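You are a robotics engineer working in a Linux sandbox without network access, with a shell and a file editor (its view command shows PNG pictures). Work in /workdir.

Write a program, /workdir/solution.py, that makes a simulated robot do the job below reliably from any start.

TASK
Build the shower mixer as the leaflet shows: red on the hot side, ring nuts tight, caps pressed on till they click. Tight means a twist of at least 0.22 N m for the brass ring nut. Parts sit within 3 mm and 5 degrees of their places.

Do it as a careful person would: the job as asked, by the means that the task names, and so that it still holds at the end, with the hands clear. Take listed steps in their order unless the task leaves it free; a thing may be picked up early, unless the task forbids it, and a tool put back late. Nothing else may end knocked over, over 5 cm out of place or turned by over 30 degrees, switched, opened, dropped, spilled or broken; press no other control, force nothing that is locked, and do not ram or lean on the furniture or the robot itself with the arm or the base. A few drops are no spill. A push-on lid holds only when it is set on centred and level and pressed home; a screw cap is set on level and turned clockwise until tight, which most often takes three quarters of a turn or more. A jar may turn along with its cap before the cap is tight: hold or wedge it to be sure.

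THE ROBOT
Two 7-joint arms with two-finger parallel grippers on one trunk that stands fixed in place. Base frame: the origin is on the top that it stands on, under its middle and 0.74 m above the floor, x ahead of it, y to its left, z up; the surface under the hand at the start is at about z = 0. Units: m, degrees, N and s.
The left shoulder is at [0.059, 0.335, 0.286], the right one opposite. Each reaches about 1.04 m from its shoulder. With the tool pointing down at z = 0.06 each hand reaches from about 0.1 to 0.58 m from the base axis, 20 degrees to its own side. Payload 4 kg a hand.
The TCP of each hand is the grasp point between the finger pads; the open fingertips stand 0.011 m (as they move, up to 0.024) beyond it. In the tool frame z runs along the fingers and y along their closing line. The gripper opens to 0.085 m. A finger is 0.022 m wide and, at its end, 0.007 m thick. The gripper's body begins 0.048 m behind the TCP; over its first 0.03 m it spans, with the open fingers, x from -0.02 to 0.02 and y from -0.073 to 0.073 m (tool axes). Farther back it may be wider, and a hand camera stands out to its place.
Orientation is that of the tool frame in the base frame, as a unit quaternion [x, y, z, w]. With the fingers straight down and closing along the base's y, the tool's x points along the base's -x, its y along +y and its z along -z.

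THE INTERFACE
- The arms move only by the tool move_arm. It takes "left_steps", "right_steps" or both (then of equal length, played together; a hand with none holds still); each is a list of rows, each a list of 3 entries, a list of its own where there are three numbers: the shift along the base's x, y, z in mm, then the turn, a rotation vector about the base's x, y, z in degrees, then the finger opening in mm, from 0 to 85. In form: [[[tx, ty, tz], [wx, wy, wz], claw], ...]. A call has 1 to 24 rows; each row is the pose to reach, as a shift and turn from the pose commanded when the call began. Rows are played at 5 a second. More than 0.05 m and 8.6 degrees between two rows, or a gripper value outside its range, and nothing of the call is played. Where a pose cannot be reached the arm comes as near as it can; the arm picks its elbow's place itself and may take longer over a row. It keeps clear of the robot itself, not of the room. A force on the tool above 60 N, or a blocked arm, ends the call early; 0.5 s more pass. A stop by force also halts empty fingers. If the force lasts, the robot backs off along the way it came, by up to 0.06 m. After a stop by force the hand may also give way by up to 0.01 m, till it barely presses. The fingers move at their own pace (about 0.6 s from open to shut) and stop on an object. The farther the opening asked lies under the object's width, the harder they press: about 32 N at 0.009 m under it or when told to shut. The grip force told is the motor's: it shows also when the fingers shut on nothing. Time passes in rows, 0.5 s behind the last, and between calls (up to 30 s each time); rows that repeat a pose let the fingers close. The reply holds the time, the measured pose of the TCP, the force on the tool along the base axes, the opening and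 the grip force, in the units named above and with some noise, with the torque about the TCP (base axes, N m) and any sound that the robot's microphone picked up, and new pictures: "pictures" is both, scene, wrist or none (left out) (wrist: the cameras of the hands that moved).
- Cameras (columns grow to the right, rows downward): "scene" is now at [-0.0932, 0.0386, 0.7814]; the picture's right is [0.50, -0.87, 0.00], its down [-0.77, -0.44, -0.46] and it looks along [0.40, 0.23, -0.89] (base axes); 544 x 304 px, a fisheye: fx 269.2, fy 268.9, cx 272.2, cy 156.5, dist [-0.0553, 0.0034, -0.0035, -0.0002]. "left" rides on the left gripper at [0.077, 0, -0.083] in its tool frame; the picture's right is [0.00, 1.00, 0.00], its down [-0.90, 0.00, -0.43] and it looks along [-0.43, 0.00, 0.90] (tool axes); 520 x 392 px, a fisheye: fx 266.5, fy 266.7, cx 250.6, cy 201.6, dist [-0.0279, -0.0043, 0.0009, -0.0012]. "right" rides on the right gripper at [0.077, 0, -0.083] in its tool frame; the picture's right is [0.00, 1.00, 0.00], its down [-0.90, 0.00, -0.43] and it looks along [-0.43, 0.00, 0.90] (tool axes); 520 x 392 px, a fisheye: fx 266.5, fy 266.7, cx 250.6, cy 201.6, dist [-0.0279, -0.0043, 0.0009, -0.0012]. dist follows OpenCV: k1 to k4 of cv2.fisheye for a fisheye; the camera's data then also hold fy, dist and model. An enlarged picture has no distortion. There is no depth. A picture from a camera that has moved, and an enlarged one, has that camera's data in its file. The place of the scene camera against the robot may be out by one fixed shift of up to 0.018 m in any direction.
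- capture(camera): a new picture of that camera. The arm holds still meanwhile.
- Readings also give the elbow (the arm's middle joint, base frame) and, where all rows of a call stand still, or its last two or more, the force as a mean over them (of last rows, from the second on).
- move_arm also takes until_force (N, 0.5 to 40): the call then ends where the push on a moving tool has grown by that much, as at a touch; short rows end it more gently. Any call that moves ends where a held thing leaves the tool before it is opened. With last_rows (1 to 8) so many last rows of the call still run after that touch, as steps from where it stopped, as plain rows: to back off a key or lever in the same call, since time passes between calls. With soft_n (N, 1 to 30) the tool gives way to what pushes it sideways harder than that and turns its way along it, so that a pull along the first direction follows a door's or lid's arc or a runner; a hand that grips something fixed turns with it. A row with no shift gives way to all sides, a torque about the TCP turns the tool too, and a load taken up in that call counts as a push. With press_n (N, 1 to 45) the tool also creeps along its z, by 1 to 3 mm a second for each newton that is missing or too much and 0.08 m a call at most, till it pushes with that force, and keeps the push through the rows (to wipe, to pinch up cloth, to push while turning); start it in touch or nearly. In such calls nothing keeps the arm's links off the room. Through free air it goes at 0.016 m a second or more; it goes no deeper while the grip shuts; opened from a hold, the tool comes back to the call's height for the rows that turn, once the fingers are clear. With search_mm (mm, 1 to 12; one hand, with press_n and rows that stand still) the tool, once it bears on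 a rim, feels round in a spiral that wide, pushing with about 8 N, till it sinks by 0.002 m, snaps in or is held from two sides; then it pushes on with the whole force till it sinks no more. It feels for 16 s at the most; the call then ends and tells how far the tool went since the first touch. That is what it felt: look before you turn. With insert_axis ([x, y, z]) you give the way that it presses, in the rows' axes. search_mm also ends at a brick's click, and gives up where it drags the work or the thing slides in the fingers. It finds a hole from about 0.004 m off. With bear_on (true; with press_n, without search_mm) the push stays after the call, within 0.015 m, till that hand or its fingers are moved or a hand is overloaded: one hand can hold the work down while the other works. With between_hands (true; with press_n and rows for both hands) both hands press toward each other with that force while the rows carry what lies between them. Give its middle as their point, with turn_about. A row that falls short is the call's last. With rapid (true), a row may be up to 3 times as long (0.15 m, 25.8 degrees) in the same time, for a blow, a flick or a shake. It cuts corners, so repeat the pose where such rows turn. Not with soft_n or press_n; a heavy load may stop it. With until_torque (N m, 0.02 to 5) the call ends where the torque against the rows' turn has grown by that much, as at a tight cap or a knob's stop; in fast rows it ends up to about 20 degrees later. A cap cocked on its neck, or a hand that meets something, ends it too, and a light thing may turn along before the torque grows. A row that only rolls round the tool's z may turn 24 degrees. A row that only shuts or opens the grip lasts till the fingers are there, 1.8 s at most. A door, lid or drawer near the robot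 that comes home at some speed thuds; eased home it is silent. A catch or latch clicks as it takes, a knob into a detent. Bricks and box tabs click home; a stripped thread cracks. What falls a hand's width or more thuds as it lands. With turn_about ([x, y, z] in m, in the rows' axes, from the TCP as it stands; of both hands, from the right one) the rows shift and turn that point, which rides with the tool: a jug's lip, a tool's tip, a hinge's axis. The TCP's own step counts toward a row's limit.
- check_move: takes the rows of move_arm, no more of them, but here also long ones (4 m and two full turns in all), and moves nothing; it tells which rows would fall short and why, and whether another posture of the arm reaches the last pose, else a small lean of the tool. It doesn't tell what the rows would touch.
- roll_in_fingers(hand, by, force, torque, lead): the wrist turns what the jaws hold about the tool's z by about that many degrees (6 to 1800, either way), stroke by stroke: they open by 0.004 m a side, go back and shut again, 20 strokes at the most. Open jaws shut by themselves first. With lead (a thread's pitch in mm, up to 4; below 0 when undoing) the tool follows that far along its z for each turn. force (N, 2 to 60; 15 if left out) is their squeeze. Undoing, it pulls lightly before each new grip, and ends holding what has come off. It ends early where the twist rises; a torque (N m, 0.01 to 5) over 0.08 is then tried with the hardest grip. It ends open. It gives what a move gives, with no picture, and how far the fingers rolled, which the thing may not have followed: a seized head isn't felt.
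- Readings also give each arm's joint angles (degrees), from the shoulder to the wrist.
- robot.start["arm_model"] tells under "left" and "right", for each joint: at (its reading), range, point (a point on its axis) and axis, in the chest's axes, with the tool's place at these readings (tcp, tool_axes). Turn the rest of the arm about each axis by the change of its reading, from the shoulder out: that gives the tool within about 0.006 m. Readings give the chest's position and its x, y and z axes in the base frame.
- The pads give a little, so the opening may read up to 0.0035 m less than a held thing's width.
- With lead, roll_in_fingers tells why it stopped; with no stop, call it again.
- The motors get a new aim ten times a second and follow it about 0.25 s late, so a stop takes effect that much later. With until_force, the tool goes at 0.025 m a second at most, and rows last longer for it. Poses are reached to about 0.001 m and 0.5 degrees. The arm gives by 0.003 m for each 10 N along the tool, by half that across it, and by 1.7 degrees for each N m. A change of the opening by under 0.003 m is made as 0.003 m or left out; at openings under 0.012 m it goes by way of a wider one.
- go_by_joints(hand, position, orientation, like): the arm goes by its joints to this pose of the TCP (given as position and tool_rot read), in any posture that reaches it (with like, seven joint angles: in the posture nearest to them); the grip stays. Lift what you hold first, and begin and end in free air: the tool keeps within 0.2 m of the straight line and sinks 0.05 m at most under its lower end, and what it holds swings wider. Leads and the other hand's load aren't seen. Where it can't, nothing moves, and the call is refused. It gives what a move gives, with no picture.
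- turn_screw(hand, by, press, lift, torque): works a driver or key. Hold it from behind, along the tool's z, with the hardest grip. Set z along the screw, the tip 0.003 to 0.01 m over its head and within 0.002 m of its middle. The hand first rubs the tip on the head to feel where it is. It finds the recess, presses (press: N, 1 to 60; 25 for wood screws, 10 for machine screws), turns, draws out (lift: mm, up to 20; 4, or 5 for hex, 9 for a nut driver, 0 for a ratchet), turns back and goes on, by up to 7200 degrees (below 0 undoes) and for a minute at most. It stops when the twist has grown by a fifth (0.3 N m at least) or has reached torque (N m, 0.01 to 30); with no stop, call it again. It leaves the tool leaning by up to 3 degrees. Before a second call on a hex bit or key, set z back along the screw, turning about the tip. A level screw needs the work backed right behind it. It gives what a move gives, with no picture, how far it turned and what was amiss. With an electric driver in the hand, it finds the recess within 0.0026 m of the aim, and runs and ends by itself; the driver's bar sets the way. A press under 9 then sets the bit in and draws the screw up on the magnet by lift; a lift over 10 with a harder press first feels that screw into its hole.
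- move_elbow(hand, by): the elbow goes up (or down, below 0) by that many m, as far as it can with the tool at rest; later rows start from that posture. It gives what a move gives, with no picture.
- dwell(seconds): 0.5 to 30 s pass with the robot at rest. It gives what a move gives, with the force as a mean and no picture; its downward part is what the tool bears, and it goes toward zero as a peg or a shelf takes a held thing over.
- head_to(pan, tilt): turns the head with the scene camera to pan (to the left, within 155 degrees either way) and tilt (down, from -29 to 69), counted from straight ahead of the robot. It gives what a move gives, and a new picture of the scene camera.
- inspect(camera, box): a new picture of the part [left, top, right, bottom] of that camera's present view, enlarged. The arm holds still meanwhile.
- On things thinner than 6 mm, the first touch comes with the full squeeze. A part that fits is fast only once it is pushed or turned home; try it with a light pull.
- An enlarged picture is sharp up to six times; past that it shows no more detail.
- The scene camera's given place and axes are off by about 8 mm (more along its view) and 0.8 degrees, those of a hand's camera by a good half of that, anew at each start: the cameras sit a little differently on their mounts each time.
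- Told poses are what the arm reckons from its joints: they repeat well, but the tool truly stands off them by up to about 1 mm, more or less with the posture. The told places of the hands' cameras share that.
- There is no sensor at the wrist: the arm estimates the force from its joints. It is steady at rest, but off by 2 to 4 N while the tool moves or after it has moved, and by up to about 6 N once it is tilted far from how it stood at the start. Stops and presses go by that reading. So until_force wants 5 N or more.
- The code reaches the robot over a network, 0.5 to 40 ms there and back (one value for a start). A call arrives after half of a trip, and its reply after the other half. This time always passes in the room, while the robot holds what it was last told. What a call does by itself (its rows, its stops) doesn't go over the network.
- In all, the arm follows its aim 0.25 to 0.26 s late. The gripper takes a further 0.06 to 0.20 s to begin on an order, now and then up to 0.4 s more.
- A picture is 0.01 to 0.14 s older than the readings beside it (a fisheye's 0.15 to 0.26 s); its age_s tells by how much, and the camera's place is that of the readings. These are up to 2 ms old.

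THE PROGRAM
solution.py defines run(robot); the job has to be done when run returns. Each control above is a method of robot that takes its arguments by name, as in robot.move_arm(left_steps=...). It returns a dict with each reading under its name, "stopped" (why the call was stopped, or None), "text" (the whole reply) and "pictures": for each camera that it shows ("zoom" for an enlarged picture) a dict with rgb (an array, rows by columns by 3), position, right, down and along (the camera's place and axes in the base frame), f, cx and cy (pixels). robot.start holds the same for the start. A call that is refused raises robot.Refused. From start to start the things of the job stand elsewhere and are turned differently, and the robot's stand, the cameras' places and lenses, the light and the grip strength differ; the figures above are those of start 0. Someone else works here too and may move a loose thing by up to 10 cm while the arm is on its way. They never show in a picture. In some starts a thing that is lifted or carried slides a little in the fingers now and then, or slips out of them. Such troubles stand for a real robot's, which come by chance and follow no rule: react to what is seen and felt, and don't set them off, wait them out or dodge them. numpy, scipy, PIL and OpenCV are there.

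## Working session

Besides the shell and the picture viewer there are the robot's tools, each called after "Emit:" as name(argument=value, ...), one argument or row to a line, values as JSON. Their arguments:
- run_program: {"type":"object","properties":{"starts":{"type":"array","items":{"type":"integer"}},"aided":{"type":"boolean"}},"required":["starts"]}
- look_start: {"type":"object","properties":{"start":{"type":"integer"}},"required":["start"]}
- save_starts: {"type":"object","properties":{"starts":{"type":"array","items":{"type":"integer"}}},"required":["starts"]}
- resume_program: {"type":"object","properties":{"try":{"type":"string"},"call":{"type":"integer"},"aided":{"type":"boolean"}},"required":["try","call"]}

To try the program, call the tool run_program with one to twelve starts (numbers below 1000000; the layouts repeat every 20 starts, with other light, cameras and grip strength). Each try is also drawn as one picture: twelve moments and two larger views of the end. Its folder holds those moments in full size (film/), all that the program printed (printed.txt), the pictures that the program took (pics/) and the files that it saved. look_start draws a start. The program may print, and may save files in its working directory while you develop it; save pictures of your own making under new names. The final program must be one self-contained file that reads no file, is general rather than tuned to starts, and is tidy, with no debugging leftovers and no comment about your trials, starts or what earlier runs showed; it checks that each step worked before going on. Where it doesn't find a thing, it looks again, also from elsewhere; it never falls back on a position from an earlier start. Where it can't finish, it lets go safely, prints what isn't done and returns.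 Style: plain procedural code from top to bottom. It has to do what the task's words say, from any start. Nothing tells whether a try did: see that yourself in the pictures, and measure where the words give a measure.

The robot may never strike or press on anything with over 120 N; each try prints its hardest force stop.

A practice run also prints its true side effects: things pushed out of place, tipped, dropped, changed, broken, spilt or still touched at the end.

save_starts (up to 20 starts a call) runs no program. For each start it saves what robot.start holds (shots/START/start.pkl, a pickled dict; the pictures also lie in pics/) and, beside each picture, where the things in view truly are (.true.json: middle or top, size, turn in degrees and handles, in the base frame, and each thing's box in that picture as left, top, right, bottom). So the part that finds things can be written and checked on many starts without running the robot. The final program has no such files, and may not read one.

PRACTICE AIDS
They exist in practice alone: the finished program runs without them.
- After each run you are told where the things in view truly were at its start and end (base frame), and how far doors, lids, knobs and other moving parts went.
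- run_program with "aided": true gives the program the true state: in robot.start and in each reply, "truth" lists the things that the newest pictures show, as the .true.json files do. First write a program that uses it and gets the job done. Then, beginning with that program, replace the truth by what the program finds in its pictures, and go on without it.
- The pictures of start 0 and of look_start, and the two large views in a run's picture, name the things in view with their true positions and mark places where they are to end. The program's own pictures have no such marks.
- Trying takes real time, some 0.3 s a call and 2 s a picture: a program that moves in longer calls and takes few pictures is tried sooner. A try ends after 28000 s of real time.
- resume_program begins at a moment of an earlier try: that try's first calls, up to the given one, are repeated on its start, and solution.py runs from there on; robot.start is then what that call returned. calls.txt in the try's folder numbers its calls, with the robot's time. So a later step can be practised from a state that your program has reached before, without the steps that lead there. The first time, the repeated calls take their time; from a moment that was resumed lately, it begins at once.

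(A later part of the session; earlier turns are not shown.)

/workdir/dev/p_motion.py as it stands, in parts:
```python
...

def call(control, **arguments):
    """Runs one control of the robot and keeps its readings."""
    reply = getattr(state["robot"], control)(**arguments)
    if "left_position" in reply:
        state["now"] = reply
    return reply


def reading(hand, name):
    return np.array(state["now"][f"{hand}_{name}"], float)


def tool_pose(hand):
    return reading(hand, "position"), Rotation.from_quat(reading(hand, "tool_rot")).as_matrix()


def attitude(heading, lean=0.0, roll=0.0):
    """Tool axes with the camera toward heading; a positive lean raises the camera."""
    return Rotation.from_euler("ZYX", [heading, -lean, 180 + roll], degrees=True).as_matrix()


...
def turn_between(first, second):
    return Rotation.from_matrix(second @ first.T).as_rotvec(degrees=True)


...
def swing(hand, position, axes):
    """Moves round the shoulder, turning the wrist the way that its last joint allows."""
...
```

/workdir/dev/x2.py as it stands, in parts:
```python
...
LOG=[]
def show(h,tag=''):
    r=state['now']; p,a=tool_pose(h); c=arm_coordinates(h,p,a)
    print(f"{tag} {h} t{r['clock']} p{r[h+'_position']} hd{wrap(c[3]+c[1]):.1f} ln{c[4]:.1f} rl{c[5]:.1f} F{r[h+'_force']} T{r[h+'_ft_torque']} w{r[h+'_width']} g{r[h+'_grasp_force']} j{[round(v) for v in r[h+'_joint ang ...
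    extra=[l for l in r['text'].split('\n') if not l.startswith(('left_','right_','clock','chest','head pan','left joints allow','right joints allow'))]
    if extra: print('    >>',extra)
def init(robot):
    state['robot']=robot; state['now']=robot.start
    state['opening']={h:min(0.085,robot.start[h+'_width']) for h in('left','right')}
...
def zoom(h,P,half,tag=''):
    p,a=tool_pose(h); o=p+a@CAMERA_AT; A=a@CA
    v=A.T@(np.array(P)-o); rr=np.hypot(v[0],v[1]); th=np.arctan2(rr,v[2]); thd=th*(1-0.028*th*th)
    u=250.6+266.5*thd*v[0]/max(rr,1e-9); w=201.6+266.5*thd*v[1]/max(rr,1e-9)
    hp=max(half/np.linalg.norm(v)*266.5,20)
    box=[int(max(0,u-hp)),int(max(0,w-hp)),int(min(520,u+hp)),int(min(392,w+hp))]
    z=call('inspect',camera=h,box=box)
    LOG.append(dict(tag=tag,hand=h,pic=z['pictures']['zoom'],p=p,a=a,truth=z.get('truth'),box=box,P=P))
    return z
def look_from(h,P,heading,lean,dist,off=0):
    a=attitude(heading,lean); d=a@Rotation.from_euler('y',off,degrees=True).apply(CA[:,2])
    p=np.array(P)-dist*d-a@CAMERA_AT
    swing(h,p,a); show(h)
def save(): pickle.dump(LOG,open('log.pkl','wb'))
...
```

View /workdir/v/a.png

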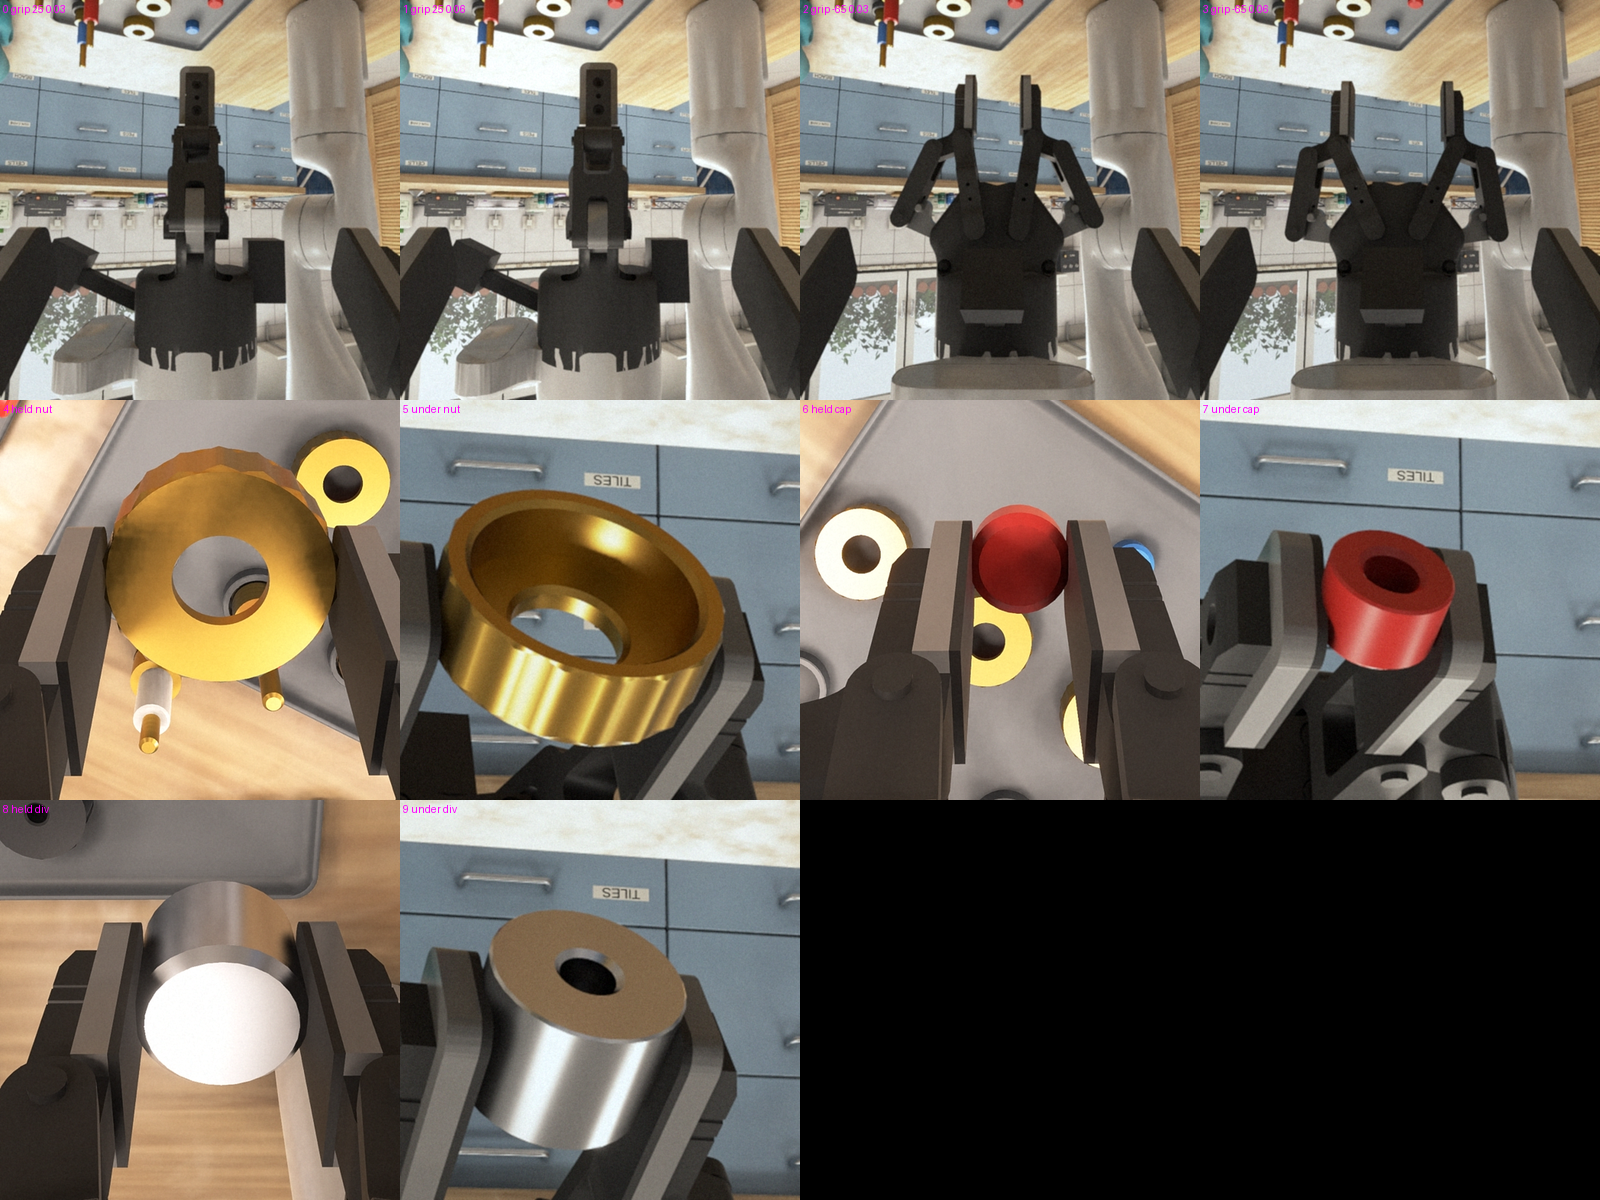

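```bash
cd /workdir
cat > dev/p_head.py <<'EOF'
"""Builds the shower mixer in the order of its leaflet, finding and checking every part with the hand cameras."""
import cv2
import numpy as np
from scipy.optimize import least_squares
from scipy.spatial.transform import Rotation

# ---------------------------------------------------------------- the robot (m, degrees)

UP = np.array([0.0, 0.0, 1.0])
LEVEL = np.eye(3)
SHOULDER = {"left": np.array([0.059, 0.335, 0.286]), "right": np.array([0.059, -0.335, 0.286])}
WRIST = 0.3095
WRIST_RANGE = (0.253, 0.72)
CAMERA_AT = np.array([0.077, 0.0, -0.083])
CAMERA_SLANT = 25.5

# ---------------------------------------------------------------- the kit (sections in mm)

# Turned parts: the corners (radius, height) that show as edges, then those that close the section.
CARTRIDGE_FOOT = [(12, 0.6), (12, 5.4), (12, 7.4), (12, 22.6), (8, 22.6), (8, 49.5), (7, 50.5), (4, 50.5)]
SECTIONS = {
    "socket": ([(12.4, -1.2), (13.6, 0), (16.3, 0), (16.9, -0.6)], [(16.9, -24), (12.4, -24)]),
    "long cartridge": (CARTRIDGE_FOOT + [(4, 79.3), (2.8, 80.5)], [(0, 80.5), (0, 0)]),
    "short cartridge": (CARTRIDGE_FOOT + [(4, 65.3), (2.8, 66.5)], [(0, 66.5), (0, 0)]),
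    "nut": ([(21.2, 0.6), (20.6, 14), (8.8, 14), (8.8, 11)], [(17.4, 11), (17.4, 0)]),
    "hole": ([(9.4, 8), (9.4, 0)], [(28, 0), (28, 8)]),
    "sleeve": ([(15, 0.6), (15, 13.8), (14.5, 14.4), (9.6, 14.4), (8.7, 13.3), (8.7, 1.1)], [(9.6, 0)]),
    "handle": ([(21, 0), (21, 22), (5.5, 22), (4.5, 21)], [(4.5, 0)]),
    "index cap": ([(9.5, 0.4), (9.5, 11.1), (7.5, 13.1)], [(0, 13.1), (0, 0)]),
    "diverter cap": ([(15, 0.6), (15, 22.3), (12.9, 24.4)], [(0, 24.4), (0, 0)]),
}
SPACING = 0.075
SOCKET_TOP = 0.058
# Things with three openings in a row, and outlines that are rectangles: length, width, height.
ROWS = {"body": "socket", "plate": "hole"}
RECTANGLES = {"plate": (0.224, 0.056, 0.008), "small tray": (0.2, 0.22, 0.0), "large tray": (0.26, 0.24, 0.0)}

state = {}
EOF
python3 - <<'EOF'
s=open('/workdir/dev/p_motion.py').read()
s=s[s.index('def call('):]
open('/workdir/dev/p_motion.py','w').write('\n\n# ---------------------------------------------------------------- moving\n\n'+s+'''

def tip_reach(opening):
    """How far the fingertips stand beyond the TCP."""
    return float(np.interp(opening, [0, 0.016, 0.03, 0.043, 0.056, 0.085], [0.0241, 0.0244, 0.0236, 0.0222, 0.0199, 0.011]))


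def hand_boxes(opening):
    """The hand as boxes (low corner, high corner) in the tool's axes; the fingers come first."""
    tip, half = tip_reach(opening), opening / 2
    boxes = []
    for side in (1, -1):
        for width, thickness, front, back in ((0.011, 0.0075, 0, 0.007), (0.011, 0.014, 0.007, 0.04), (0.015, 0.035, 0.04, 0.072)):
            corners = np.array([[-width, side * half, tip - back], [width, side * (half + thickness), tip - front]])
            boxes.append(np.sort(corners, axis=0))
    boxes.append(np.array([[-0.02, -0.073, -0.085], [0.02, 0.073, -0.048]]))
    boxes.append(np.array([[-0.06, -0.04, -0.14], [0.1, 0.04, -0.08]]))
    return boxes
''')
EOF
cat > dev/p_vision.py <<'EOF'


# ---------------------------------------------------------------- pictures

def camera_of(picture, mount):
    """The picture's camera, corrected by how the camera really sits on its mount."""
    axes = Rotation.from_matrix(np.array([picture["right"], picture["down"], picture["along"]], float).T).as_matrix()
    return {"origin": np.array(picture["position"]) + axes @ mount[:3],
            "axes": axes @ Rotation.from_rotvec(mount[3:]).as_matrix(),
            "focal": np.array([picture["f"], picture.get("fy", picture["f"])]),
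            "middle": np.array([picture["cx"], picture["cy"]]), "dist": picture.get("dist")}


def project(camera, points):
    local = (points - camera["origin"]) @ camera["axes"]
    if camera["dist"] is None:
        scale = 1 / np.maximum(local[..., 2], 1e-3)
    else:
        radius = np.hypot(local[..., 0], local[..., 1]) + 1e-12
        angle = np.arctan2(radius, local[..., 2])
        scale = angle * np.polyval(np.r_[camera["dist"][::-1], 1], angle ** 2) / radius
    return camera["middle"] + camera["focal"] * local[..., :2] * scale[..., None]


def edge_map(rgb, faintest=1.6):
    """Thin edges, as the cosine and sine of twice the direction of their normal."""
    image = cv2.GaussianBlur(rgb.astype(np.float32), (0, 0), 1.0)
    gx, gy = cv2.Sobel(image, -1, 1, 0) / 8, cv2.Sobel(image, -1, 0, 1) / 8
    a, b = (gx * gx - gy * gy).mean(2), (2 * gx * gy).mean(2)
    power, angle = np.hypot(a, b), 0.5 * np.arctan2(b, a)
    rows, columns = np.indices(power.shape, dtype=np.float32)
    ahead, behind = (cv2.remap(power, columns + s * np.cos(angle), rows + s * np.sin(angle), cv2.INTER_LINEAR,
                               borderMode=cv2.BORDER_REPLICATE) for s in (1, -1))
    weight = ((power >= ahead) & (power > behind)) / (power + faintest ** 2)
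    return np.dstack([weight * a, weight * b]).astype(np.float32)


def make_view(hand, picture, tool, opening):
    view = camera_of(picture, state["mount"][hand])
    view.update(picture=picture, rgb=picture["rgb"], edges=edge_map(picture["rgb"]), blurred={}, tool=tool, opening=opening)
    return view


def take_view(hand, point, radius):
    """An enlarged picture of what lies within radius of the point."""
    position, axes = tool_pose(hand)
    start = state["start"]["pictures"][hand]
    start_axes = Rotation.from_quat(state["start"][f"{hand}_tool_rot"]).as_matrix()
    wide = camera_of(start, state["mount"][hand])
    wide["origin"] = position + axes @ start_axes.T @ (wide["origin"] - state["start"][f"{hand}_position"])
    wide["axes"] = axes @ start_axes.T @ wide["axes"]
    half = max(np.arctan(radius / np.linalg.norm(point - wide["origin"])) * start["f"], 36)
    size = np.array(start["rgb"].shape[1::-1])
    middle = np.clip(project(wide, point), 10, size - 10)
    box = np.r_[np.maximum(middle - half, 0), np.minimum(middle + half, size)]
    picture = call("inspect", camera=hand, box=[int(v) for v in box])["pictures"]["zoom"]
    return make_view(hand, picture, (position, axes), float(reading(hand, "width")))


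def pixel_size(view, point):
    return np.linalg.norm(point - view["origin"]) / view["focal"][0]


def agreement(view, pixels, normals, blur):
    """How well the picture's edges agree (-1 to 1) with edges of these normals at these pixels."""
    if blur not in view["blurred"]:
        view["blurred"][blur] = cv2.GaussianBlur(view["edges"], (0, 0), blur) * blur * 2.5
    grid = pixels.reshape(-1, pixels.shape[-2], 2).astype(np.float32)
    found = cv2.remap(view["blurred"][blur], grid, None, cv2.INTER_LINEAR).reshape(pixels.shape)
    across, down = normals[..., 0], normals[..., 1]
    return np.clip(found[..., 0] * (across ** 2 - down ** 2) + found[..., 1] * 2 * across * down, -1, 1)


# ---------------------------------------------------------------- models of the parts

def solids_of(shape):
    """The turned sections that make up a shape, with their offsets."""
    if shape in ROWS:
        return [(ROWS[shape], np.array([k * SPACING, 0, 0])) for k in (-1, 0, 1)]
    return [(shape, np.zeros(3))] if shape in SECTIONS else []


def section_mask(name):
    """The inside of a section on a grid of 0.1 mm, heights counted from -30 mm."""
    masks = state.setdefault("masks", {})
    if name not in masks:
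        corners = np.array(SECTIONS[name][0] + SECTIONS[name][1])
        mask = cv2.fillPoly(np.zeros((1200, 300), np.uint8), [np.round((corners + [0, 30]) * 10).astype(np.int32)], 1)
        masks[name] = cv2.erode(mask, np.ones((5, 5), np.uint8)).astype(bool)
    return masks[name]


def hidden(view, points, things):
    """Which points lie behind the hand or behind one of the things (shape, pose)."""
    rays = view["origin"] - points
    rays /= np.linalg.norm(rays, axis=1, keepdims=True)
    result = np.zeros(len(points), bool)
    position, axes = view["tool"]
    starts, directions = (points - position) @ axes, rays @ axes + 1e-12
    for low, high in hand_boxes(view["opening"])[:-1]:
        first, second = (low - starts) / directions, (high - starts) / directions
        result |= np.maximum(np.minimum(first, second).max(1), 0.001) < np.maximum(first, second).min(1)
    for shape, (position, axes) in things:
        for name, offset in solids_of(shape):
            starts, directions = (points - position) @ axes - offset, rays @ axes
            nearest = np.clip(-(starts[:, :2] * directions[:, :2]).sum(1) / ((directions[:, :2] ** 2).sum(1) + 1e-9), 0, 0.1)
            near = ~result & (np.linalg.norm(starts[:, :2] + nearest[:, None] * directions[:, :2], axis=1) < 0.029)
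            path = starts[near, None] + np.arange(0.0006, 0.1, 0.0008)[:, None] * directions[near, None]
            radius = np.minimum(np.hypot(path[..., 0], path[..., 1]) * 1e4, 299).astype(int)
            result[near] = section_mask(name)[np.clip(path[..., 2] * 1e4 + 300, 0, 1199).astype(int), radius].any(1)
    return result


def outline(view, shape, pose, among=()):
    """Points on the visible edges of a shape and the edges' directions, in the shape's own axes."""
    position, axes = pose
    eye = (view["origin"] - position) @ axes
    points, tangents, lines = [], [], []
    for name, offset in solids_of(shape):
        corners = np.array(SECTIONS[name][0]) / 1000
        for radius, height in corners:
            angle = np.linspace(0, 2 * np.pi, int(24 + radius * 3500), endpoint=False)
            points.append(offset + np.c_[radius * np.cos(angle), radius * np.sin(angle), np.full(len(angle), height)])
            tangents.append(np.c_[-np.sin(angle), np.cos(angle), 0 * angle])
        toward = eye - offset
        for (radius, low), (next_radius, high) in zip(corners, corners[1:]):
            if radius == next_radius and high > low and np.hypot(*toward[:2]) > 2 * radius:
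                for side in (1, -1):
                    angle = np.arctan2(toward[1], toward[0]) + side * np.arccos(radius / np.hypot(*toward[:2]))
                    foot = offset + radius * np.array([np.cos(angle), np.sin(angle), 0])
                    lines.append((foot + low * UP, foot + high * UP, 0.001 * np.linalg.norm(toward) / np.hypot(*toward[:2])))
    if shape in RECTANGLES:
        length, width, height = RECTANGLES[shape]
        corners = np.array([[x * length / 2, y * width / 2, height] for x, y in ((1, 1), (-1, 1), (-1, -1), (1, -1))])
        lines += [(corners[k - 1], corners[k], 0.003) for k in range(4)]
    for first, last, pitch in lines:
        count = int(np.linalg.norm(last - first) / pitch) + 1
        points.append(first + (np.arange(count)[:, None] + 0.5) / count * (last - first))
        tangents.append(np.tile((last - first) / np.linalg.norm(last - first), (count, 1)))
    points, tangents = np.concatenate(points), np.concatenate(tangents)
    placed = position + points @ axes.T
    pixels = project(view, placed)
    inside = ((pixels > 3) & (pixels < np.array(view["rgb"].shape[1::-1]) - 4)).all(1)
    seen = inside & ~hidden(view, placed, [(shape, pose), *among])
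    return points[seen], tangents[seen]


def draw(view, pose, points, tangents):
    """Pixels and normals of an outline."""
    placed = pose[0] + points @ pose[1].T
    pixels = project(view, placed)
    along = project(view, placed + 1e-4 * tangents @ pose[1].T) - pixels
    along /= np.linalg.norm(along, axis=-1, keepdims=True) + 1e-12
    return pixels, np.stack([-along[..., 1], along[..., 0]], -1)


def search(view, shape, pose, directions, span, among=()):
    """The best of the poses shifted by up to span along two directions, and how well it agrees."""
    points, tangents = outline(view, shape, pose, among)
    if len(points) < 20:
        return pose, 0.0
    every = len(points) // 130 + 1
    points, tangents = points[::every], tangents[::every]
    normals = draw(view, pose, points, tangents)[1]
    pixel = pixel_size(view, pose[0])
    blur = float(np.clip(round(span / pixel / 30), 1.5, 4))
    steps = np.linspace(-span, span, 2 * min(int(span / pixel / blur) + 1, 40) + 1)
    shifts = np.stack(np.meshgrid(steps, steps), -1).reshape(-1, 2) @ np.asarray(directions)
    scores = agreement(view, project(view, pose[0] + shifts[:, None] + points @ pose[1].T), normals, blur).mean(1)
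    return (pose[0] + shifts[scores.argmax()], pose[1]), float(scores.max())


def refine(view, shape, pose, slack, frame=LEVEL, among=(), prior=None):
    """Fits the outline to the nearest edges. Slack is the doubt (3 shifts, 3 turns about the frame's axes) in the prior."""
    prior = prior or pose
    scale = np.r_[slack[:3], np.radians(slack[3:])] + 1e-9

    def posed(x):
        return (prior[0] + frame @ (x[:3] * scale[:3]), Rotation.from_rotvec(frame @ (x[3:] * scale[3:])).as_matrix() @ prior[1])

    x = np.r_[(pose[0] - prior[0]) @ frame, np.radians(turn_between(prior[1], pose[1])) @ frame] / scale
    x[scale < 1e-8] = 0
    for window in (4, 3, 2, 2, 1.5, 1.5, 1.2):
        if window in (4, 2):
            points, tangents = outline(view, shape, posed(x), among)
            if len(points) < 20:
                return pose, 0.0
        pixels, normals = draw(view, posed(x), points, tangents)
        offsets = np.arange(-2 * window, 2 * window + 0.1, 0.25)
        found = agreement(view, pixels[:, None] + offsets[:, None] * normals[:, None], normals[:, None], 0.9)
        best = (found * np.exp(-0.5 * (offsets / (2 * window)) ** 2)).argmax(1)
        near = np.maximum(found, 0) ** 2 * (np.abs(offsets - offsets[best, None]) < 1.3)
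        error = (near * offsets).sum(1) / (near.sum(1) + 1e-9)
        weight = np.maximum(found[np.arange(len(best)), best], 0) ** 2 / (1 + (error / window) ** 2) ** 2
        weight *= 40 / len(points)
        slope = np.stack([((draw(view, posed(x + 0.01 * unit), points, tangents)[0] - pixels) * normals).sum(1) / 0.01
                          for unit in np.eye(6)], 1)
        x += np.linalg.solve(slope.T @ (slope * weight[:, None]) + np.eye(6), slope.T @ (weight * error) - x)
    return posed(x), float(agreement(view, *draw(view, posed(x), points, tangents), 1.2).mean())


def ring_map(view, name, height, middle, span, pitch):
    """Seen from above round middle: how well a section's level circles agree at each place, if it stands at height."""
    steps = np.arange(-span, span, pitch)
    east, north = np.meshgrid(middle[0] + steps, middle[1] + steps)
    total, length = 0, 0
    for radius, rise in np.array(RINGS[name]) / 1000:
        pixels = project(view, np.dstack([east, north, np.full(east.shape, height + rise)])).astype(np.float32)
        edges = edge_map(cv2.remap(view["rgb"], pixels, None, cv2.INTER_LINEAR, borderMode=cv2.BORDER_REPLICATE))
        reach = int(radius / pitch) + 4
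        y, x = np.mgrid[-reach:reach + 1, -reach:reach + 1]
        ring, angle = np.exp(-0.5 * (np.hypot(x, y) - radius / pitch) ** 2 / 0.8), 2 * np.arctan2(y, x)
        total = total + (cv2.filter2D(edges[..., 0], -1, ring * np.cos(angle)) + cv2.filter2D(edges[..., 1], -1, ring * np.sin(angle)))
        length += 2 * np.pi * radius / pitch
    return total / length, east, north


def peaks(scores, count):
    tops = np.argwhere(scores == cv2.dilate(scores, np.ones((15, 15), np.uint8)))
    return [tuple(top) for top in tops[np.argsort(-scores[tops[:, 0], tops[:, 1]])[:count]]]


def turned(yaw):
    return Rotation.from_euler("z", yaw, degrees=True).as_matrix()


def yaw_of(axes):
    return np.degrees(np.arctan2(axes[1, 0], axes[0, 0]))


def row_guesses(view, shape, height, middle, span):
    """Likely poses of a thing with three openings in a row."""
    pitch = max(pixel_size(view, middle), span / 330)
    rings, east, north = ring_map(view, ROWS[shape], height, middle, span, pitch)
    spread = cv2.dilate(rings, np.ones((5, 5), np.uint8))
    angles = np.radians(np.arange(0, 180, 0.5))
    guesses = []
    for top in peaks(rings, 12):
        ends = [(np.array(top[::-1]) + side * SPACING / pitch * np.c_[np.cos(angles), np.sin(angles)]) for side in (1, -1)]
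        first, second = (cv2.remap(spread + 0.2 * rings, end[None].astype(np.float32), None, cv2.INTER_LINEAR)[0] for end in ends)
        scores = rings[top] + first + second + np.minimum(first, second)
        guesses.append((scores.max(), (np.array([east[top], north[top], height]), turned(np.degrees(angles[scores.argmax()])))))
    return [pose for _, pose in sorted(guesses, key=lambda guess: -guess[0])[:3]]


def colour_at(view, points):
    """Names the colour that the picture shows at these points."""
    pixels = project(view, points)[None].astype(np.float32)
    red, green, blue = np.median(cv2.remap(view["rgb"], pixels, None, cv2.INTER_LINEAR)[0], axis=0).astype(float)
    if red > 1.3 * green and green - blue < 0.35 * (red - blue):
        return "red"
    if blue > 1.3 * red and blue > red + 25:
        return "blue"
    return "brass" if red > 1.5 * blue else "plain"
EOF
cat >> dev/p_head.py <<'EOF'
EOF
python3 - <<'EOF'
s=open('/workdir/dev/p_head.py').read()
s=s.replace('SPACING = 0.075','''# The circles by which a part is spotted in an overview.
RINGS = {"socket": [(13.0, -0.6), (16.6, 0)], "long cartridge": [(12, 22.6), (8, 49.5), (3.6, 79.8)],
         "short cartridge": [(12, 22.6), (8, 49.5), (3.6, 65.8)], "nut": [(8.8, 14), (20.8, 14)], "hole": [(9.4, 8)],
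         "sleeve": [(9.2, 14), (14.7, 14)], "handle": [(5, 21.5), (21, 22)], "index cap": [(9.5, 11.1), (7.5, 13.1)],
         "diverter cap": [(15, 22.3), (12.9, 24.4)]}
SPACING = 0.075''')
open('/workdir/dev/p_head.py','w').write(s)
s=open('/workdir/dev/x2.py').read()
s=s.replace("state['robot']=robot;","state['robot']=robot; state['start']=robot.start; state['mount']={h:np.zeros(6) for h in('left','right')};")
s+='''
def tv(h,P,radius,tag=''):
    v=take_view(h,np.array(P,float),radius)
    LOG.append(dict(tag=tag,hand=h,pic=v['picture'],tool=v['tool'],opening=v['opening'],P=np.array(P,float),radius=radius))
    return v
'''
open('/workdir/dev/x2.py','w').write(s)
EOF
cat > dev/e4.py <<'EOF'
def cam_at(h,C,rel,lean):
    b=np.degrees(np.arctan2(*(np.array(C)-SHOULDER[h])[1::-1])); a=attitude(b+rel,lean)
    swing(h,np.array(C)-a@CAMERA_AT,a); show(h)
def run(robot):
    init(robot)
    swing('right',np.array([0.36,-0.46,0.33]),attitude(90))
    a=attitude(0,-8)
    swing('left',np.array([0.39,0.16,0.42])-a@CAMERA_AT,a); show('left')
    tv('left',[0.29,0.16,0.03],0.22,'over')
    t=[t for t in state['now']['truth']]
    lf=[t for t in robot.start['truth'] if 'blue index' in t['name']][0]['centre']
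    B=np.array([0.26,0.17,0.058]) if lf[0]<0.18 else np.array([0.31,0.22,0.058]) if lf[1]>0.49 else np.array([0.31,0.12,0.058])
    b=np.degrees(np.arctan2(*(B-SHOULDER['left'])[1::-1]))
    for rel,ln,dist in ((125,12,0.19),(65,0,0.27),(5,-8,0.19),(-60,0,0.27),(-125,12,0.19)):
        look_from('left',B,b+rel,ln,dist,off=12); tv('left',B,0.11,'cal')
    for dy in (0.26,0.0,-0.29):
        a=attitude(0,-8); swing('left',B+[0.08,dy,0.36]-a@CAMERA_AT,a); show('left')
        tv('left',B+[-0.02,dy,-0.04],0.21,'survey')
    LOG.append(dict(tag='truth',B=B,truth=robot.start['truth']))
    save()
EOF
cat dev/p_head.py dev/p_motion.py dev/p_vision.py dev/x2.py dev/e4.py > solution.py
```

```text
(no output)
```

Emit:
run_program(
  starts=[0,11,13,14],
  aided=true,
)

```text
start 0: the program ran to its end; ended at 40 s after 21 calls; force stops 0; side effects: none; picture: runs/007_start0/film.png
truly, at the start (base frame, m): red mixer cartridge middle [0.349, 0.42, 0.044], turned 75.0 degrees; white mixer cartridge middle [0.403, 0.429, 0.033], turned -80.0 degrees; blue mixer cartridge middle [0.35, 0.54, 0.044], turned -90.0 degrees; chrome cover plate middle [0.357, -0.073, 0.015], turned -93.0 degrees; chrome sleeve middle [0.288, 0.0, 0.011], turned -93.0 degrees; black fluted handle middle [0.22, 0.008, 0.015], turned -93.0 degrees; chrome sleeve middle [0.285, -0.07, 0.011], turned -93.0 degrees; black fluted handle middle [0.216, -0.072, 0.015], turned -93.0 degrees; brass ring nut middle [0.278, 0.547, 0.011], turned -90.0 degrees; brass ring nut middle [0.301, 0.479, 0.011], turned 91.0 degrees; brass ring nut middle [0.278, 0.412, 0.011], turned -90.0 degrees; red index cap middle [0.212, 0.445, 0.011], turned -90.0 degrees; blue index cap middle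 [0.212, 0.515, 0.011], turned -90.0 degrees; chrome diverter cap middle [0.243, -0.148, 0.016], turned -93.0 degrees; teal beach shorts middle [0.534, 0.64, 0.034], its own corners (two of the hem, then the upper outer ends) [[0.489, 0.651, 0.001], [0.497, 0.522, 0.001], [0.602, 0.522, 0.006], [0.627, 0.671, 0.002]], the middle of its top edge [0.554, 0.565, 0.001], 18% lying open; trim tray middle [0.287, -0.07, 0.006], turned -93.0 degrees
truly, at the end (base frame, m): red mixer cartridge middle [0.349, 0.42, 0.044], turned 75.0 degrees; white mixer cartridge middle [0.403, 0.429, 0.033], turned -80.0 degrees; blue mixer cartridge middle [0.35, 0.54, 0.044], turned -90.0 degrees; chrome cover plate middle [0.357, -0.073, 0.015], turned -93.0 degrees; chrome sleeve middle [0.288, 0.0, 0.011], turned -93.0 degrees; black fluted handle middle [0.22, 0.008, 0.015], turned -93.0 degrees; chrome sleeve middle [0.285, -0.07, 0.011], turned -93.0 degrees; black fluted handle middle [0.216, -0.072, 0.015], turned -93.0 degrees; brass ring nut middle [0.278, 0.547, 0.011], turned -90.0 degrees; brass ring nut middle [0.301, 0.479, 0.011], turned 91.0 degrees; brass ring nut middle [0.278, 0.412, 0.011], turned -90.0 degrees; red index cap middle [0.212, 0.445, 0.011], turned -90.0 degrees; blue index cap middle [0.212, 0.515, 0.011], turned -90.0 degrees; chrome diverter cap middle [0.243, -0.148, 0.016], turned -93.0 degrees; trim tray middle [0.287, -0.07, 0.006], turned -93.0 degrees; yellow t-shirt middle [0.544, -0.12, 0.035], its own corners (two of the hem, then the upper outer ends) [[0.463, -0.116, 0.002], [0.539, -0.097, 0.001], [0.56, -0.219, 0.001], [0.483, -0.047, 0.003]], the middle of its top edge [0.636, -0.173, 0.002], 17% lying open
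 left t11.8 p[0.3018, 0.1598, 0.3488] hd0.2 ln-8.0 rl0.2 F[0.3, -1.2, -0.5] T[0.11, 0.11, 0.05] w0.0852 g0.0 j[21, 3, -10, 96, -3, 88, -31] 
 left t16.1 p[0.32, 0.1681, 0.1509] hd100.0 ln12.2 rl-0.1 F[1.2, 0.0, 1.8] T[-0.12, 0.31, 0.04] w0.0852 g0.2 j[40, 19, 0, 118, 10, 53, -146] 
 left t18.9 p[0.2993, 0.2111, 0.2368] hd40.5 ln-0.4 rl0.0 F[1.7, -1.9, 0.3] T[0.28, 0.36, -0.05] w0.0852 g0.0 j[22, 0, -4, 121, 0, 59, -66] 
 left t21.7 p[0.2929, 0.2262, 0.1631] hd-19.7 ln-7.8 rl-0.2 F[0.8, 0.0, -0.1] T[-0.02, 0.14, 0.19] w0.0852 g0.1 j[17, 11, -7, 126, 1, 51, -5] 
 left t24.8 p[0.3092, 0.2337, 0.238] hd-84.6 ln0.2 rl-0.0 F[0.7, -1.8, 0.4] T[0.27, 0.24, 0.07] w0.0852 g0.2 j[10, 0, -11, 121, 0, 60, 64] 
 left t28.0 p[0.3552, 0.247, 0.1502] hd-149.6 ln11.7 rl0.2 F[0.8, -0.5, -0.5] T[-0.01, 0.24, 0.02] w0.0852 g0.1 j[-4, 20, -16, 117, -3, 52, 141] 
 left t34.5 p[0.3023, 0.4794, 0.347] hd-0.2 ln-7.7 rl0.1 F[0.5, -0.6, -0.2] T[0.03, 0.09, 0.14] w0.0852 g0.1 j[-14, 1, 14, 99, 4, 87, 28] 
 left t37.2 p[0.3016, 0.2206, 0.3466] hd0.3 ln-8.1 rl0.0 F[0.1, 0.9, -0.5] T[-0.15, 0.11, 0.09] w0.0852 g0.1 j[11, 0, -10, 100, -3, 88, -21] 
 left t40.0 p[0.3025, -0.0701, 0.3466] hd-0.2 ln-8.0 rl-0.1 F[1.6, -0.5, -0.6] T[0.03, 0.43, -0.06] w0.0852 g0.1 j[42, 26, -20, 67, 2, 92, -61]

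start 11: the program ran to its end; ended at 40 s after 21 calls; force stops 0; side effects: none; picture: runs/007_start11/film.png
truly, at the start (base frame, m): red mixer cartridge middle [0.342, 0.299, 0.04], turned -46.0 degrees; white mixer cartridge middle [0.3, 0.37, 0.037], turned -90.0 degrees; blue mixer cartridge middle [0.3, 0.49, 0.044], turned -90.0 degrees; chrome cover plate middle [0.3, -0.12, 0.015], turned -90.0 degrees; chrome sleeve middle [0.351, 0.026, 0.007], turned 104.0 degrees; black fluted handle middle [0.16, -0.045, 0.015], turned -90.0 degrees; chrome sleeve middle [0.228, -0.12, 0.011], turned -90.0 degrees; black fluted handle middle [0.16, -0.125, 0.015], turned -90.0 degrees; brass ring nut middle [0.228, 0.497, 0.011], turned -90.0 degrees; brass ring nut middle [0.228, 0.43, 0.011], turned -90.0 degrees; brass ring nut middle [0.228, 0.362, 0.011], turned -90.0 degrees; red index cap middle [0.162, 0.395, 0.011], turned -90.0 degrees; blue index cap middle [0.162, 0.465, 0.011], turned -90.0 degrees; chrome diverter cap middle [0.19, -0.2, 0.016], turned -90.0 degrees; teal beach shorts middle [0.484, 0.591, 0.034], its own corners (two of the hem, then the upper outer ends) [[0.439, 0.601, 0.001], [0.447, 0.472, 0.001], [0.552, 0.472, 0.006], [0.577, 0.621, 0.002]], the middle of its top edge [0.504, 0.515, 0.001], 18% lying open; shower mixer leaflet middle [0.49, 0.188, 0.133], turned -88.0 degrees
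truly, at the end (base frame, m): red mixer cartridge middle [0.342, 0.299, 0.04], turned -46.0 degrees; white mixer cartridge middle [0.3, 0.37, 0.037], turned -90.0 degrees; blue mixer cartridge middle [0.3, 0.49, 0.044], turned -90.0 degrees; chrome cover plate middle [0.3, -0.12, 0.015], turned -90.0 degrees; chrome sleeve middle [0.351, 0.026, 0.007], turned 104.0 degrees; black fluted handle middle [0.16, -0.045, 0.015], turned -90.0 degrees; chrome sleeve middle [0.228, -0.12, 0.011], turned -90.0 degrees; black fluted handle middle [0.16, -0.125, 0.015], turned -90.0 degrees; brass ring nut middle [0.228, 0.497, 0.011], turned -90.0 degrees; brass ring nut middle [0.228, 0.43, 0.011], turned -90.0 degrees; brass ring nut middle [0.228, 0.362, 0.011], turned -90.0 degrees; red index cap middle [0.162, 0.395, 0.011], turned -90.0 degrees; blue index cap middle [0.162, 0.465, 0.011], turned -90.0 degrees; chrome diverter cap middle [0.19, -0.2, 0.016], turned -90.0 degrees; trim tray middle [0.23, -0.12, 0.006], turned -90.0 degrees; yellow t-shirt middle [0.494, -0.17, 0.035], its own corners (two of the hem, then the upper outer ends) [[0.413, -0.166, 0.002], [0.489, -0.147, 0.001], [0.51, -0.269, 0.001], [0.433, -0.097, 0.003]], the middle of its top edge [0.586, -0.223, 0.002], 17% lying open
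 left t11.8 p[0.3022, 0.1606, 0.3483] hd-0.1 ln-8.0 rl0.2 F[0.7, 1.6, 1.6] T[-0.09, 0.05, -0.17] w0.0852 g0.0 j[30, 3, -1, 96, -4, 88, -30] 
 left t15.6 p[0.2555, 0.1172, 0.1506] hd85.7 ln12.0 rl-0.5 F[2.1, 2.8, 1.7] T[-0.29, 0.32, 0.0] w0.0852 g0.1 j[56, 17, 0, 121, 10, 51, -148] 
 left t18.4 p[0.2478, 0.1626, 0.2376] hd25.7 ln-0.0 rl0.4 F[1.1, 0.8, 0.9] T[-0.02, 0.2, -0.06] w0.0852 g0.2 j[39, -2, -3, 123, 0, 60, -67] 
 left t21.2 p[0.2451, 0.1811, 0.1636] hd-34.5 ln-8.2 rl-0.0 F[0.9, 2.8, 0.9] T[-0.27, 0.01, -0.04] w0.0852 g0.0 j[34, 10, -4, 128, 0, 51, -4] 
 left t24.4 p[0.2623, 0.1837, 0.2378] hd-99.2 ln0.2 rl0.0 F[2.2, 1.4, -0.3] T[-0.18, 0.26, -0.08] w0.0852 g0.0 j[29, -3, -6, 123, -1, 60, 64] 
 left t27.6 p[0.3103, 0.1846, 0.1501] hd-164.4 ln12.0 rl-0.1 F[0.3, 0.7, 0.7] T[0.02, -0.09, 0.02] w0.0852 g0.1 j[19, 18, -4, 120, -8, 52, 147] 
 left t34.1 p[0.2522, 0.4292, 0.3466] hd0.0 ln-7.9 rl0.1 F[1.4, 1.0, 1.4] T[-0.01, 0.14, -0.17] w0.0852 g0.0 j[-1, -9, 19, 107, 5, 88, 19] 
 left t36.9 p[0.2527, 0.1699, 0.3465] hd-0.1 ln-8.3 rl0.1 F[1.0, 1.9, 0.3] T[-0.22, 0.16, 0.04] w0.0852 g0.1 j[20, -3, -13, 103, -5, 87, -32] 
 left t39.7 p[0.252, -0.1199, 0.3464] hd-0.1 ln-8.0 rl-0.2 F[0.7, 1.3, 1.0] T[-0.16, 0.04, -0.07] w0.0852 g0.0 j[52, 29, -19, 64, 1, 92, -69]

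start 13: the program ran to its end; ended at 41 s after 21 calls; force stops 0; side effects: none; picture: runs/007_start13/film.png
truly, at the start (base frame, m): red mixer cartridge middle [0.404, 0.401, 0.04], turned 133.0 degrees; white mixer cartridge middle [0.284, 0.306, 0.037], turned -41.0 degrees; blue mixer cartridge middle [0.35, 0.44, 0.044], turned -90.0 degrees; chrome cover plate middle [0.36, -0.171, 0.015], turned -93.0 degrees; chrome sleeve middle [0.291, -0.098, 0.011], turned -93.0 degrees; black fluted handle middle [0.223, -0.09, 0.015], turned -93.0 degrees; chrome sleeve middle [0.288, -0.168, 0.011], turned -93.0 degrees; black fluted handle middle [0.22, -0.17, 0.015], turned -93.0 degrees; brass ring nut middle [0.278, 0.447, 0.011], turned -90.0 degrees; brass ring nut middle [0.278, 0.38, 0.011], turned -90.0 degrees; brass ring nut middle [0.396, 0.25, 0.007], turned -90.0 degrees; red index cap middle [0.212, 0.345, 0.011], turned -90.0 degrees; blue index cap middle [0.212, 0.415, 0.011], turned -90.0 degrees; chrome diverter cap middle [0.247, -0.247, 0.016], turned -93.0 degrees; teal beach shorts middle [0.534, 0.54, 0.034], its own corners (two of the hem, then the upper outer ends) [[0.488, 0.551, 0.001], [0.497, 0.422, 0.001], [0.602, 0.422, 0.006], [0.627, 0.571, 0.002]], the middle of its top edge [0.554, 0.465, 0.001], 18% lying open; shower mixer leaflet middle [0.552, 0.138, 0.133], turned -91.0 degrees
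truly, at the end (base frame, m): red mixer cartridge middle [0.404, 0.401, 0.04], turned 133.0 degrees; white mixer cartridge middle [0.284, 0.306, 0.037], turned -41.0 degrees; blue mixer cartridge middle [0.35, 0.44, 0.044], turned -90.0 degrees; chrome cover plate middle [0.36, -0.171, 0.015], turned -93.0 degrees; chrome sleeve middle [0.291, -0.098, 0.011], turned -93.0 degrees; black fluted handle middle [0.223, -0.09, 0.015], turned -93.0 degrees; chrome sleeve middle [0.288, -0.168, 0.011], turned -93.0 degrees; black fluted handle middle [0.22, -0.17, 0.015], turned -93.0 degrees; brass ring nut middle [0.278, 0.447, 0.011], turned -90.0 degrees; brass ring nut middle [0.278, 0.38, 0.011], turned -90.0 degrees; brass ring nut middle [0.396, 0.25, 0.007], turned -90.0 degrees; red index cap middle [0.212, 0.345, 0.011], turned -90.0 degrees; blue index cap middle [0.212, 0.415, 0.011], turned -90.0 degrees; chrome diverter cap middle [0.247, -0.247, 0.016], turned -93.0 degrees; trim tray middle [0.29, -0.168, 0.006], turned -93.0 degrees; yellow t-shirt middle [0.544, -0.22, 0.035], its own corners (two of the hem, then the upper outer ends) [[0.463, -0.216, 0.002], [0.539, -0.197, 0.001], [0.56, -0.319, 0.001], [0.483, -0.147, 0.003]], the middle of its top edge [0.636, -0.273, 0.002], 17% lying open
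 left t11.8 p[0.3024, 0.1601, 0.3488] hd0.1 ln-8.0 rl-0.1 F[-0.6, -1.4, 1.4] T[0.24, -0.12, 0.01] w0.0851 g0.1 j[21, 3, -10, 96, -4, 88, -31] 
 left t15.6 p[0.3046, 0.0672, 0.1505] hd84.2 ln12.0 rl0.1 F[0.6, -1.1, 0.3] T[0.24, 0.08, 0.15] w0.0851 g0.1 j[52, 25, -2, 108, 11, 56, -145] 
 left t18.4 p[0.2969, 0.114, 0.2373] hd24.5 ln0.2 rl-0.2 F[1.0, 0.1, -0.6] T[-0.08, 0.05, -0.14] w0.0851 g0.0 j[30, 7, -14, 113, 2, 60, -69] 
 left t21.1 p[0.2955, 0.1304, 0.1638] hd-35.4 ln-8.4 rl0.3 F[0.6, -0.6, -0.8] T[-0.08, -0.03, -0.04] w0.0851 g0.2 j[23, 19, -21, 116, 7, 55, -13] 
 left t24.3 p[0.3128, 0.1337, 0.2369] hd-100.6 ln0.3 rl0.0 F[1.3, -0.8, -0.9] T[0.02, 0.25, -0.03] w0.0851 g0.1 j[8, 9, -34, 113, 5, 60, 57] 
 left t27.5 p[0.3618, 0.1331, 0.1509] hd-165.6 ln12.0 rl-0.1 F[-0.9, -1.0, 0.2] T[0.0, -0.27, 0.06] w0.0851 g0.0 j[-5, 33, -46, 107, 16, 58, 118] 
 left t35.0 p[0.3016, 0.3805, 0.3466] hd-0.4 ln-8.0 rl-0.3 F[0.5, -0.2, -0.3] T[0.11, 0.02, -0.18] w0.0851 g0.0 j[-23, -2, -12, 102, 1, 88, 12] 
 left t37.8 p[0.3027, 0.12, 0.3461] hd-0.1 ln-8.3 rl-0.0 F[-0.3, -0.3, -0.4] T[0.01, -0.15, 0.03] w0.0851 g0.1 j[7, 8, -34, 92, -1, 87, -41] 
 left t40.6 p[0.3012, -0.1703, 0.3469] hd0.1 ln-7.8 rl0.4 F[-1.6, 0.0, -0.6] T[0.05, -0.51, 0.08] w0.0851 g0.0 j[49, 42, -32, 43, 14, 102, -72]

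start 14: the program ran to its end; ended at 41 s after 21 calls; force stops 0; side effects: none; picture: runs/007_start14/film.png
truly, at the start (base frame, m): red mixer cartridge middle [0.331, 0.411, 0.044], turned -73.0 degrees; white mixer cartridge middle [0.346, 0.37, 0.037], turned -163.0 degrees; blue mixer cartridge middle [0.352, 0.457, 0.044], turned -86.0 degrees; chrome cover plate middle [0.35, -0.17, 0.015], turned -90.0 degrees; chrome sleeve middle [0.278, -0.1, 0.011], turned -90.0 degrees; black fluted handle middle [0.21, -0.095, 0.015], turned -90.0 degrees; chrome sleeve middle [0.278, -0.17, 0.011], turned -90.0 degrees; black fluted handle middle [0.21, -0.175, 0.015], turned -90.0 degrees; brass ring nut middle [0.28, 0.46, 0.011], turned -86.0 degrees; brass ring nut middle [0.284, 0.392, 0.011], turned -86.0 degrees; brass ring nut middle [0.289, 0.325, 0.011], turned -86.0 degrees; red index cap middle [0.221, 0.353, 0.011], turned -86.0 degrees; blue index cap middle [0.216, 0.423, 0.011], turned -86.0 degrees; chrome diverter cap middle [0.24, -0.25, 0.016], turned -90.0 degrees; shower mixer leaflet middle [0.527, 0.096, 0.133], turned -90.0 degrees; teal beach shorts middle [0.534, 0.54, 0.034], its own corners (two of the hem, then the upper outer ends) [[0.488, 0.551, 0.001], [0.497, 0.422, 0.001], [0.602, 0.422, 0.006], [0.627, 0.571, 0.002]], the middle of its top edge [0.554, 0.465, 0.001], 18% lying open
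truly, at the end (base frame, m): red mixer cartridge middle [0.331, 0.411, 0.044], turned -73.0 degrees; white mixer cartridge middle [0.346, 0.37, 0.037], turned -163.0 degrees; blue mixer cartridge middle [0.352, 0.457, 0.044], turned -86.0 degrees; chrome cover plate middle [0.35, -0.17, 0.015], turned -90.0 degrees; chrome sleeve middle [0.278, -0.1, 0.011], turned -90.0 degrees; black fluted handle middle [0.21, -0.095, 0.015], turned -90.0 degrees; chrome sleeve middle [0.278, -0.17, 0.011], turned -90.0 degrees; black fluted handle middle [0.21, -0.175, 0.015], turned -90.0 degrees; brass ring nut middle [0.28, 0.46, 0.011], turned -86.0 degrees; brass ring nut middle [0.284, 0.392, 0.011], turned -86.0 degrees; brass ring nut middle [0.289, 0.325, 0.011], turned -86.0 degrees; red index cap middle [0.221, 0.353, 0.011], turned -86.0 degrees; blue index cap middle [0.216, 0.423, 0.011], turned -86.0 degrees; chrome diverter cap middle [0.24, -0.25, 0.016], turned -90.0 degrees; trim tray middle [0.28, -0.17, 0.006], turned -90.0 degrees; yellow t-shirt middle [0.544, -0.22, 0.035], its own corners (two of the hem, then the upper outer ends) [[0.463, -0.216, 0.002], [0.539, -0.197, 0.001], [0.56, -0.319, 0.001], [0.483, -0.147, 0.003]], the middle of its top edge [0.636, -0.273, 0.002], 17% lying open
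 left t11.8 p[0.3022, 0.1596, 0.3492] hd-0.0 ln-8.0 rl-0.2 F[-0.6, -2.4, -1.4] T[0.56, -0.19, -0.15] w0.0851 g0.1 j[13, 4, -19, 96, -3, 87, -31] 
 left t15.6 p[0.3047, 0.0674, 0.1494] hd84.3 ln12.2 rl0.1 F[-0.7, -1.2, -0.6] T[0.24, -0.09, -0.03] w0.0851 g0.1 j[46, 26, -10, 108, 14, 57, -149] 
 left t18.4 p[0.2972, 0.1141, 0.2381] hd24.6 ln-0.1 rl0.2 F[0.4, -1.6, -1.4] T[0.25, -0.11, 0.09] w0.0851 g0.0 j[22, 8, -23, 112, 3, 60, -70] 
 left t21.2 p[0.2951, 0.1308, 0.1636] hd-35.6 ln-8.4 rl-0.1 F[0.0, -1.0, -1.0] T[0.21, 0.04, -0.13] w0.0851 g0.0 j[14, 21, -32, 115, 12, 56, -17] 
 left t24.4 p[0.3129, 0.1339, 0.2373] hd-100.7 ln0.6 rl0.1 F[0.2, -1.6, -2.2] T[0.08, -0.06, 0.08] w0.0851 g0.1 j[-5, 11, -48, 113, 9, 60, 53] 
 left t27.6 p[0.3614, 0.1327, 0.1501] hd-165.4 ln11.8 rl-0.1 F[-1.4, 0.1, -0.5] T[0.0, -0.2, -0.04] w0.0851 g0.1 j[-12, 39, -60, 107, 26, 61, 108] 
 left t35.1 p[0.3019, 0.3803, 0.3472] hd0.2 ln-8.1 rl-0.1 F[-0.9, -0.7, -1.2] T[0.16, -0.12, -0.08] w0.0851 g0.1 j[-38, -2, -26, 102, 1, 88, 12] 
 left t37.9 p[0.3023, 0.1202, 0.3461] hd-0.3 ln-7.7 rl0.2 F[-0.6, -1.4, -1.2] T[0.26, -0.1, -0.01] w0.0851 g0.0 j[-6, 10, -50, 92, 3, 87, -44] 
 left t40.7 p[0.3021, -0.17, 0.3464] hd0.2 ln-8.3 rl0.0 F[0.1, -0.3, 0.2] T[0.03, -0.04, -0.07] w0.0851 g0.0 j[46, 44, -41, 43, 20, 102, -75]
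```

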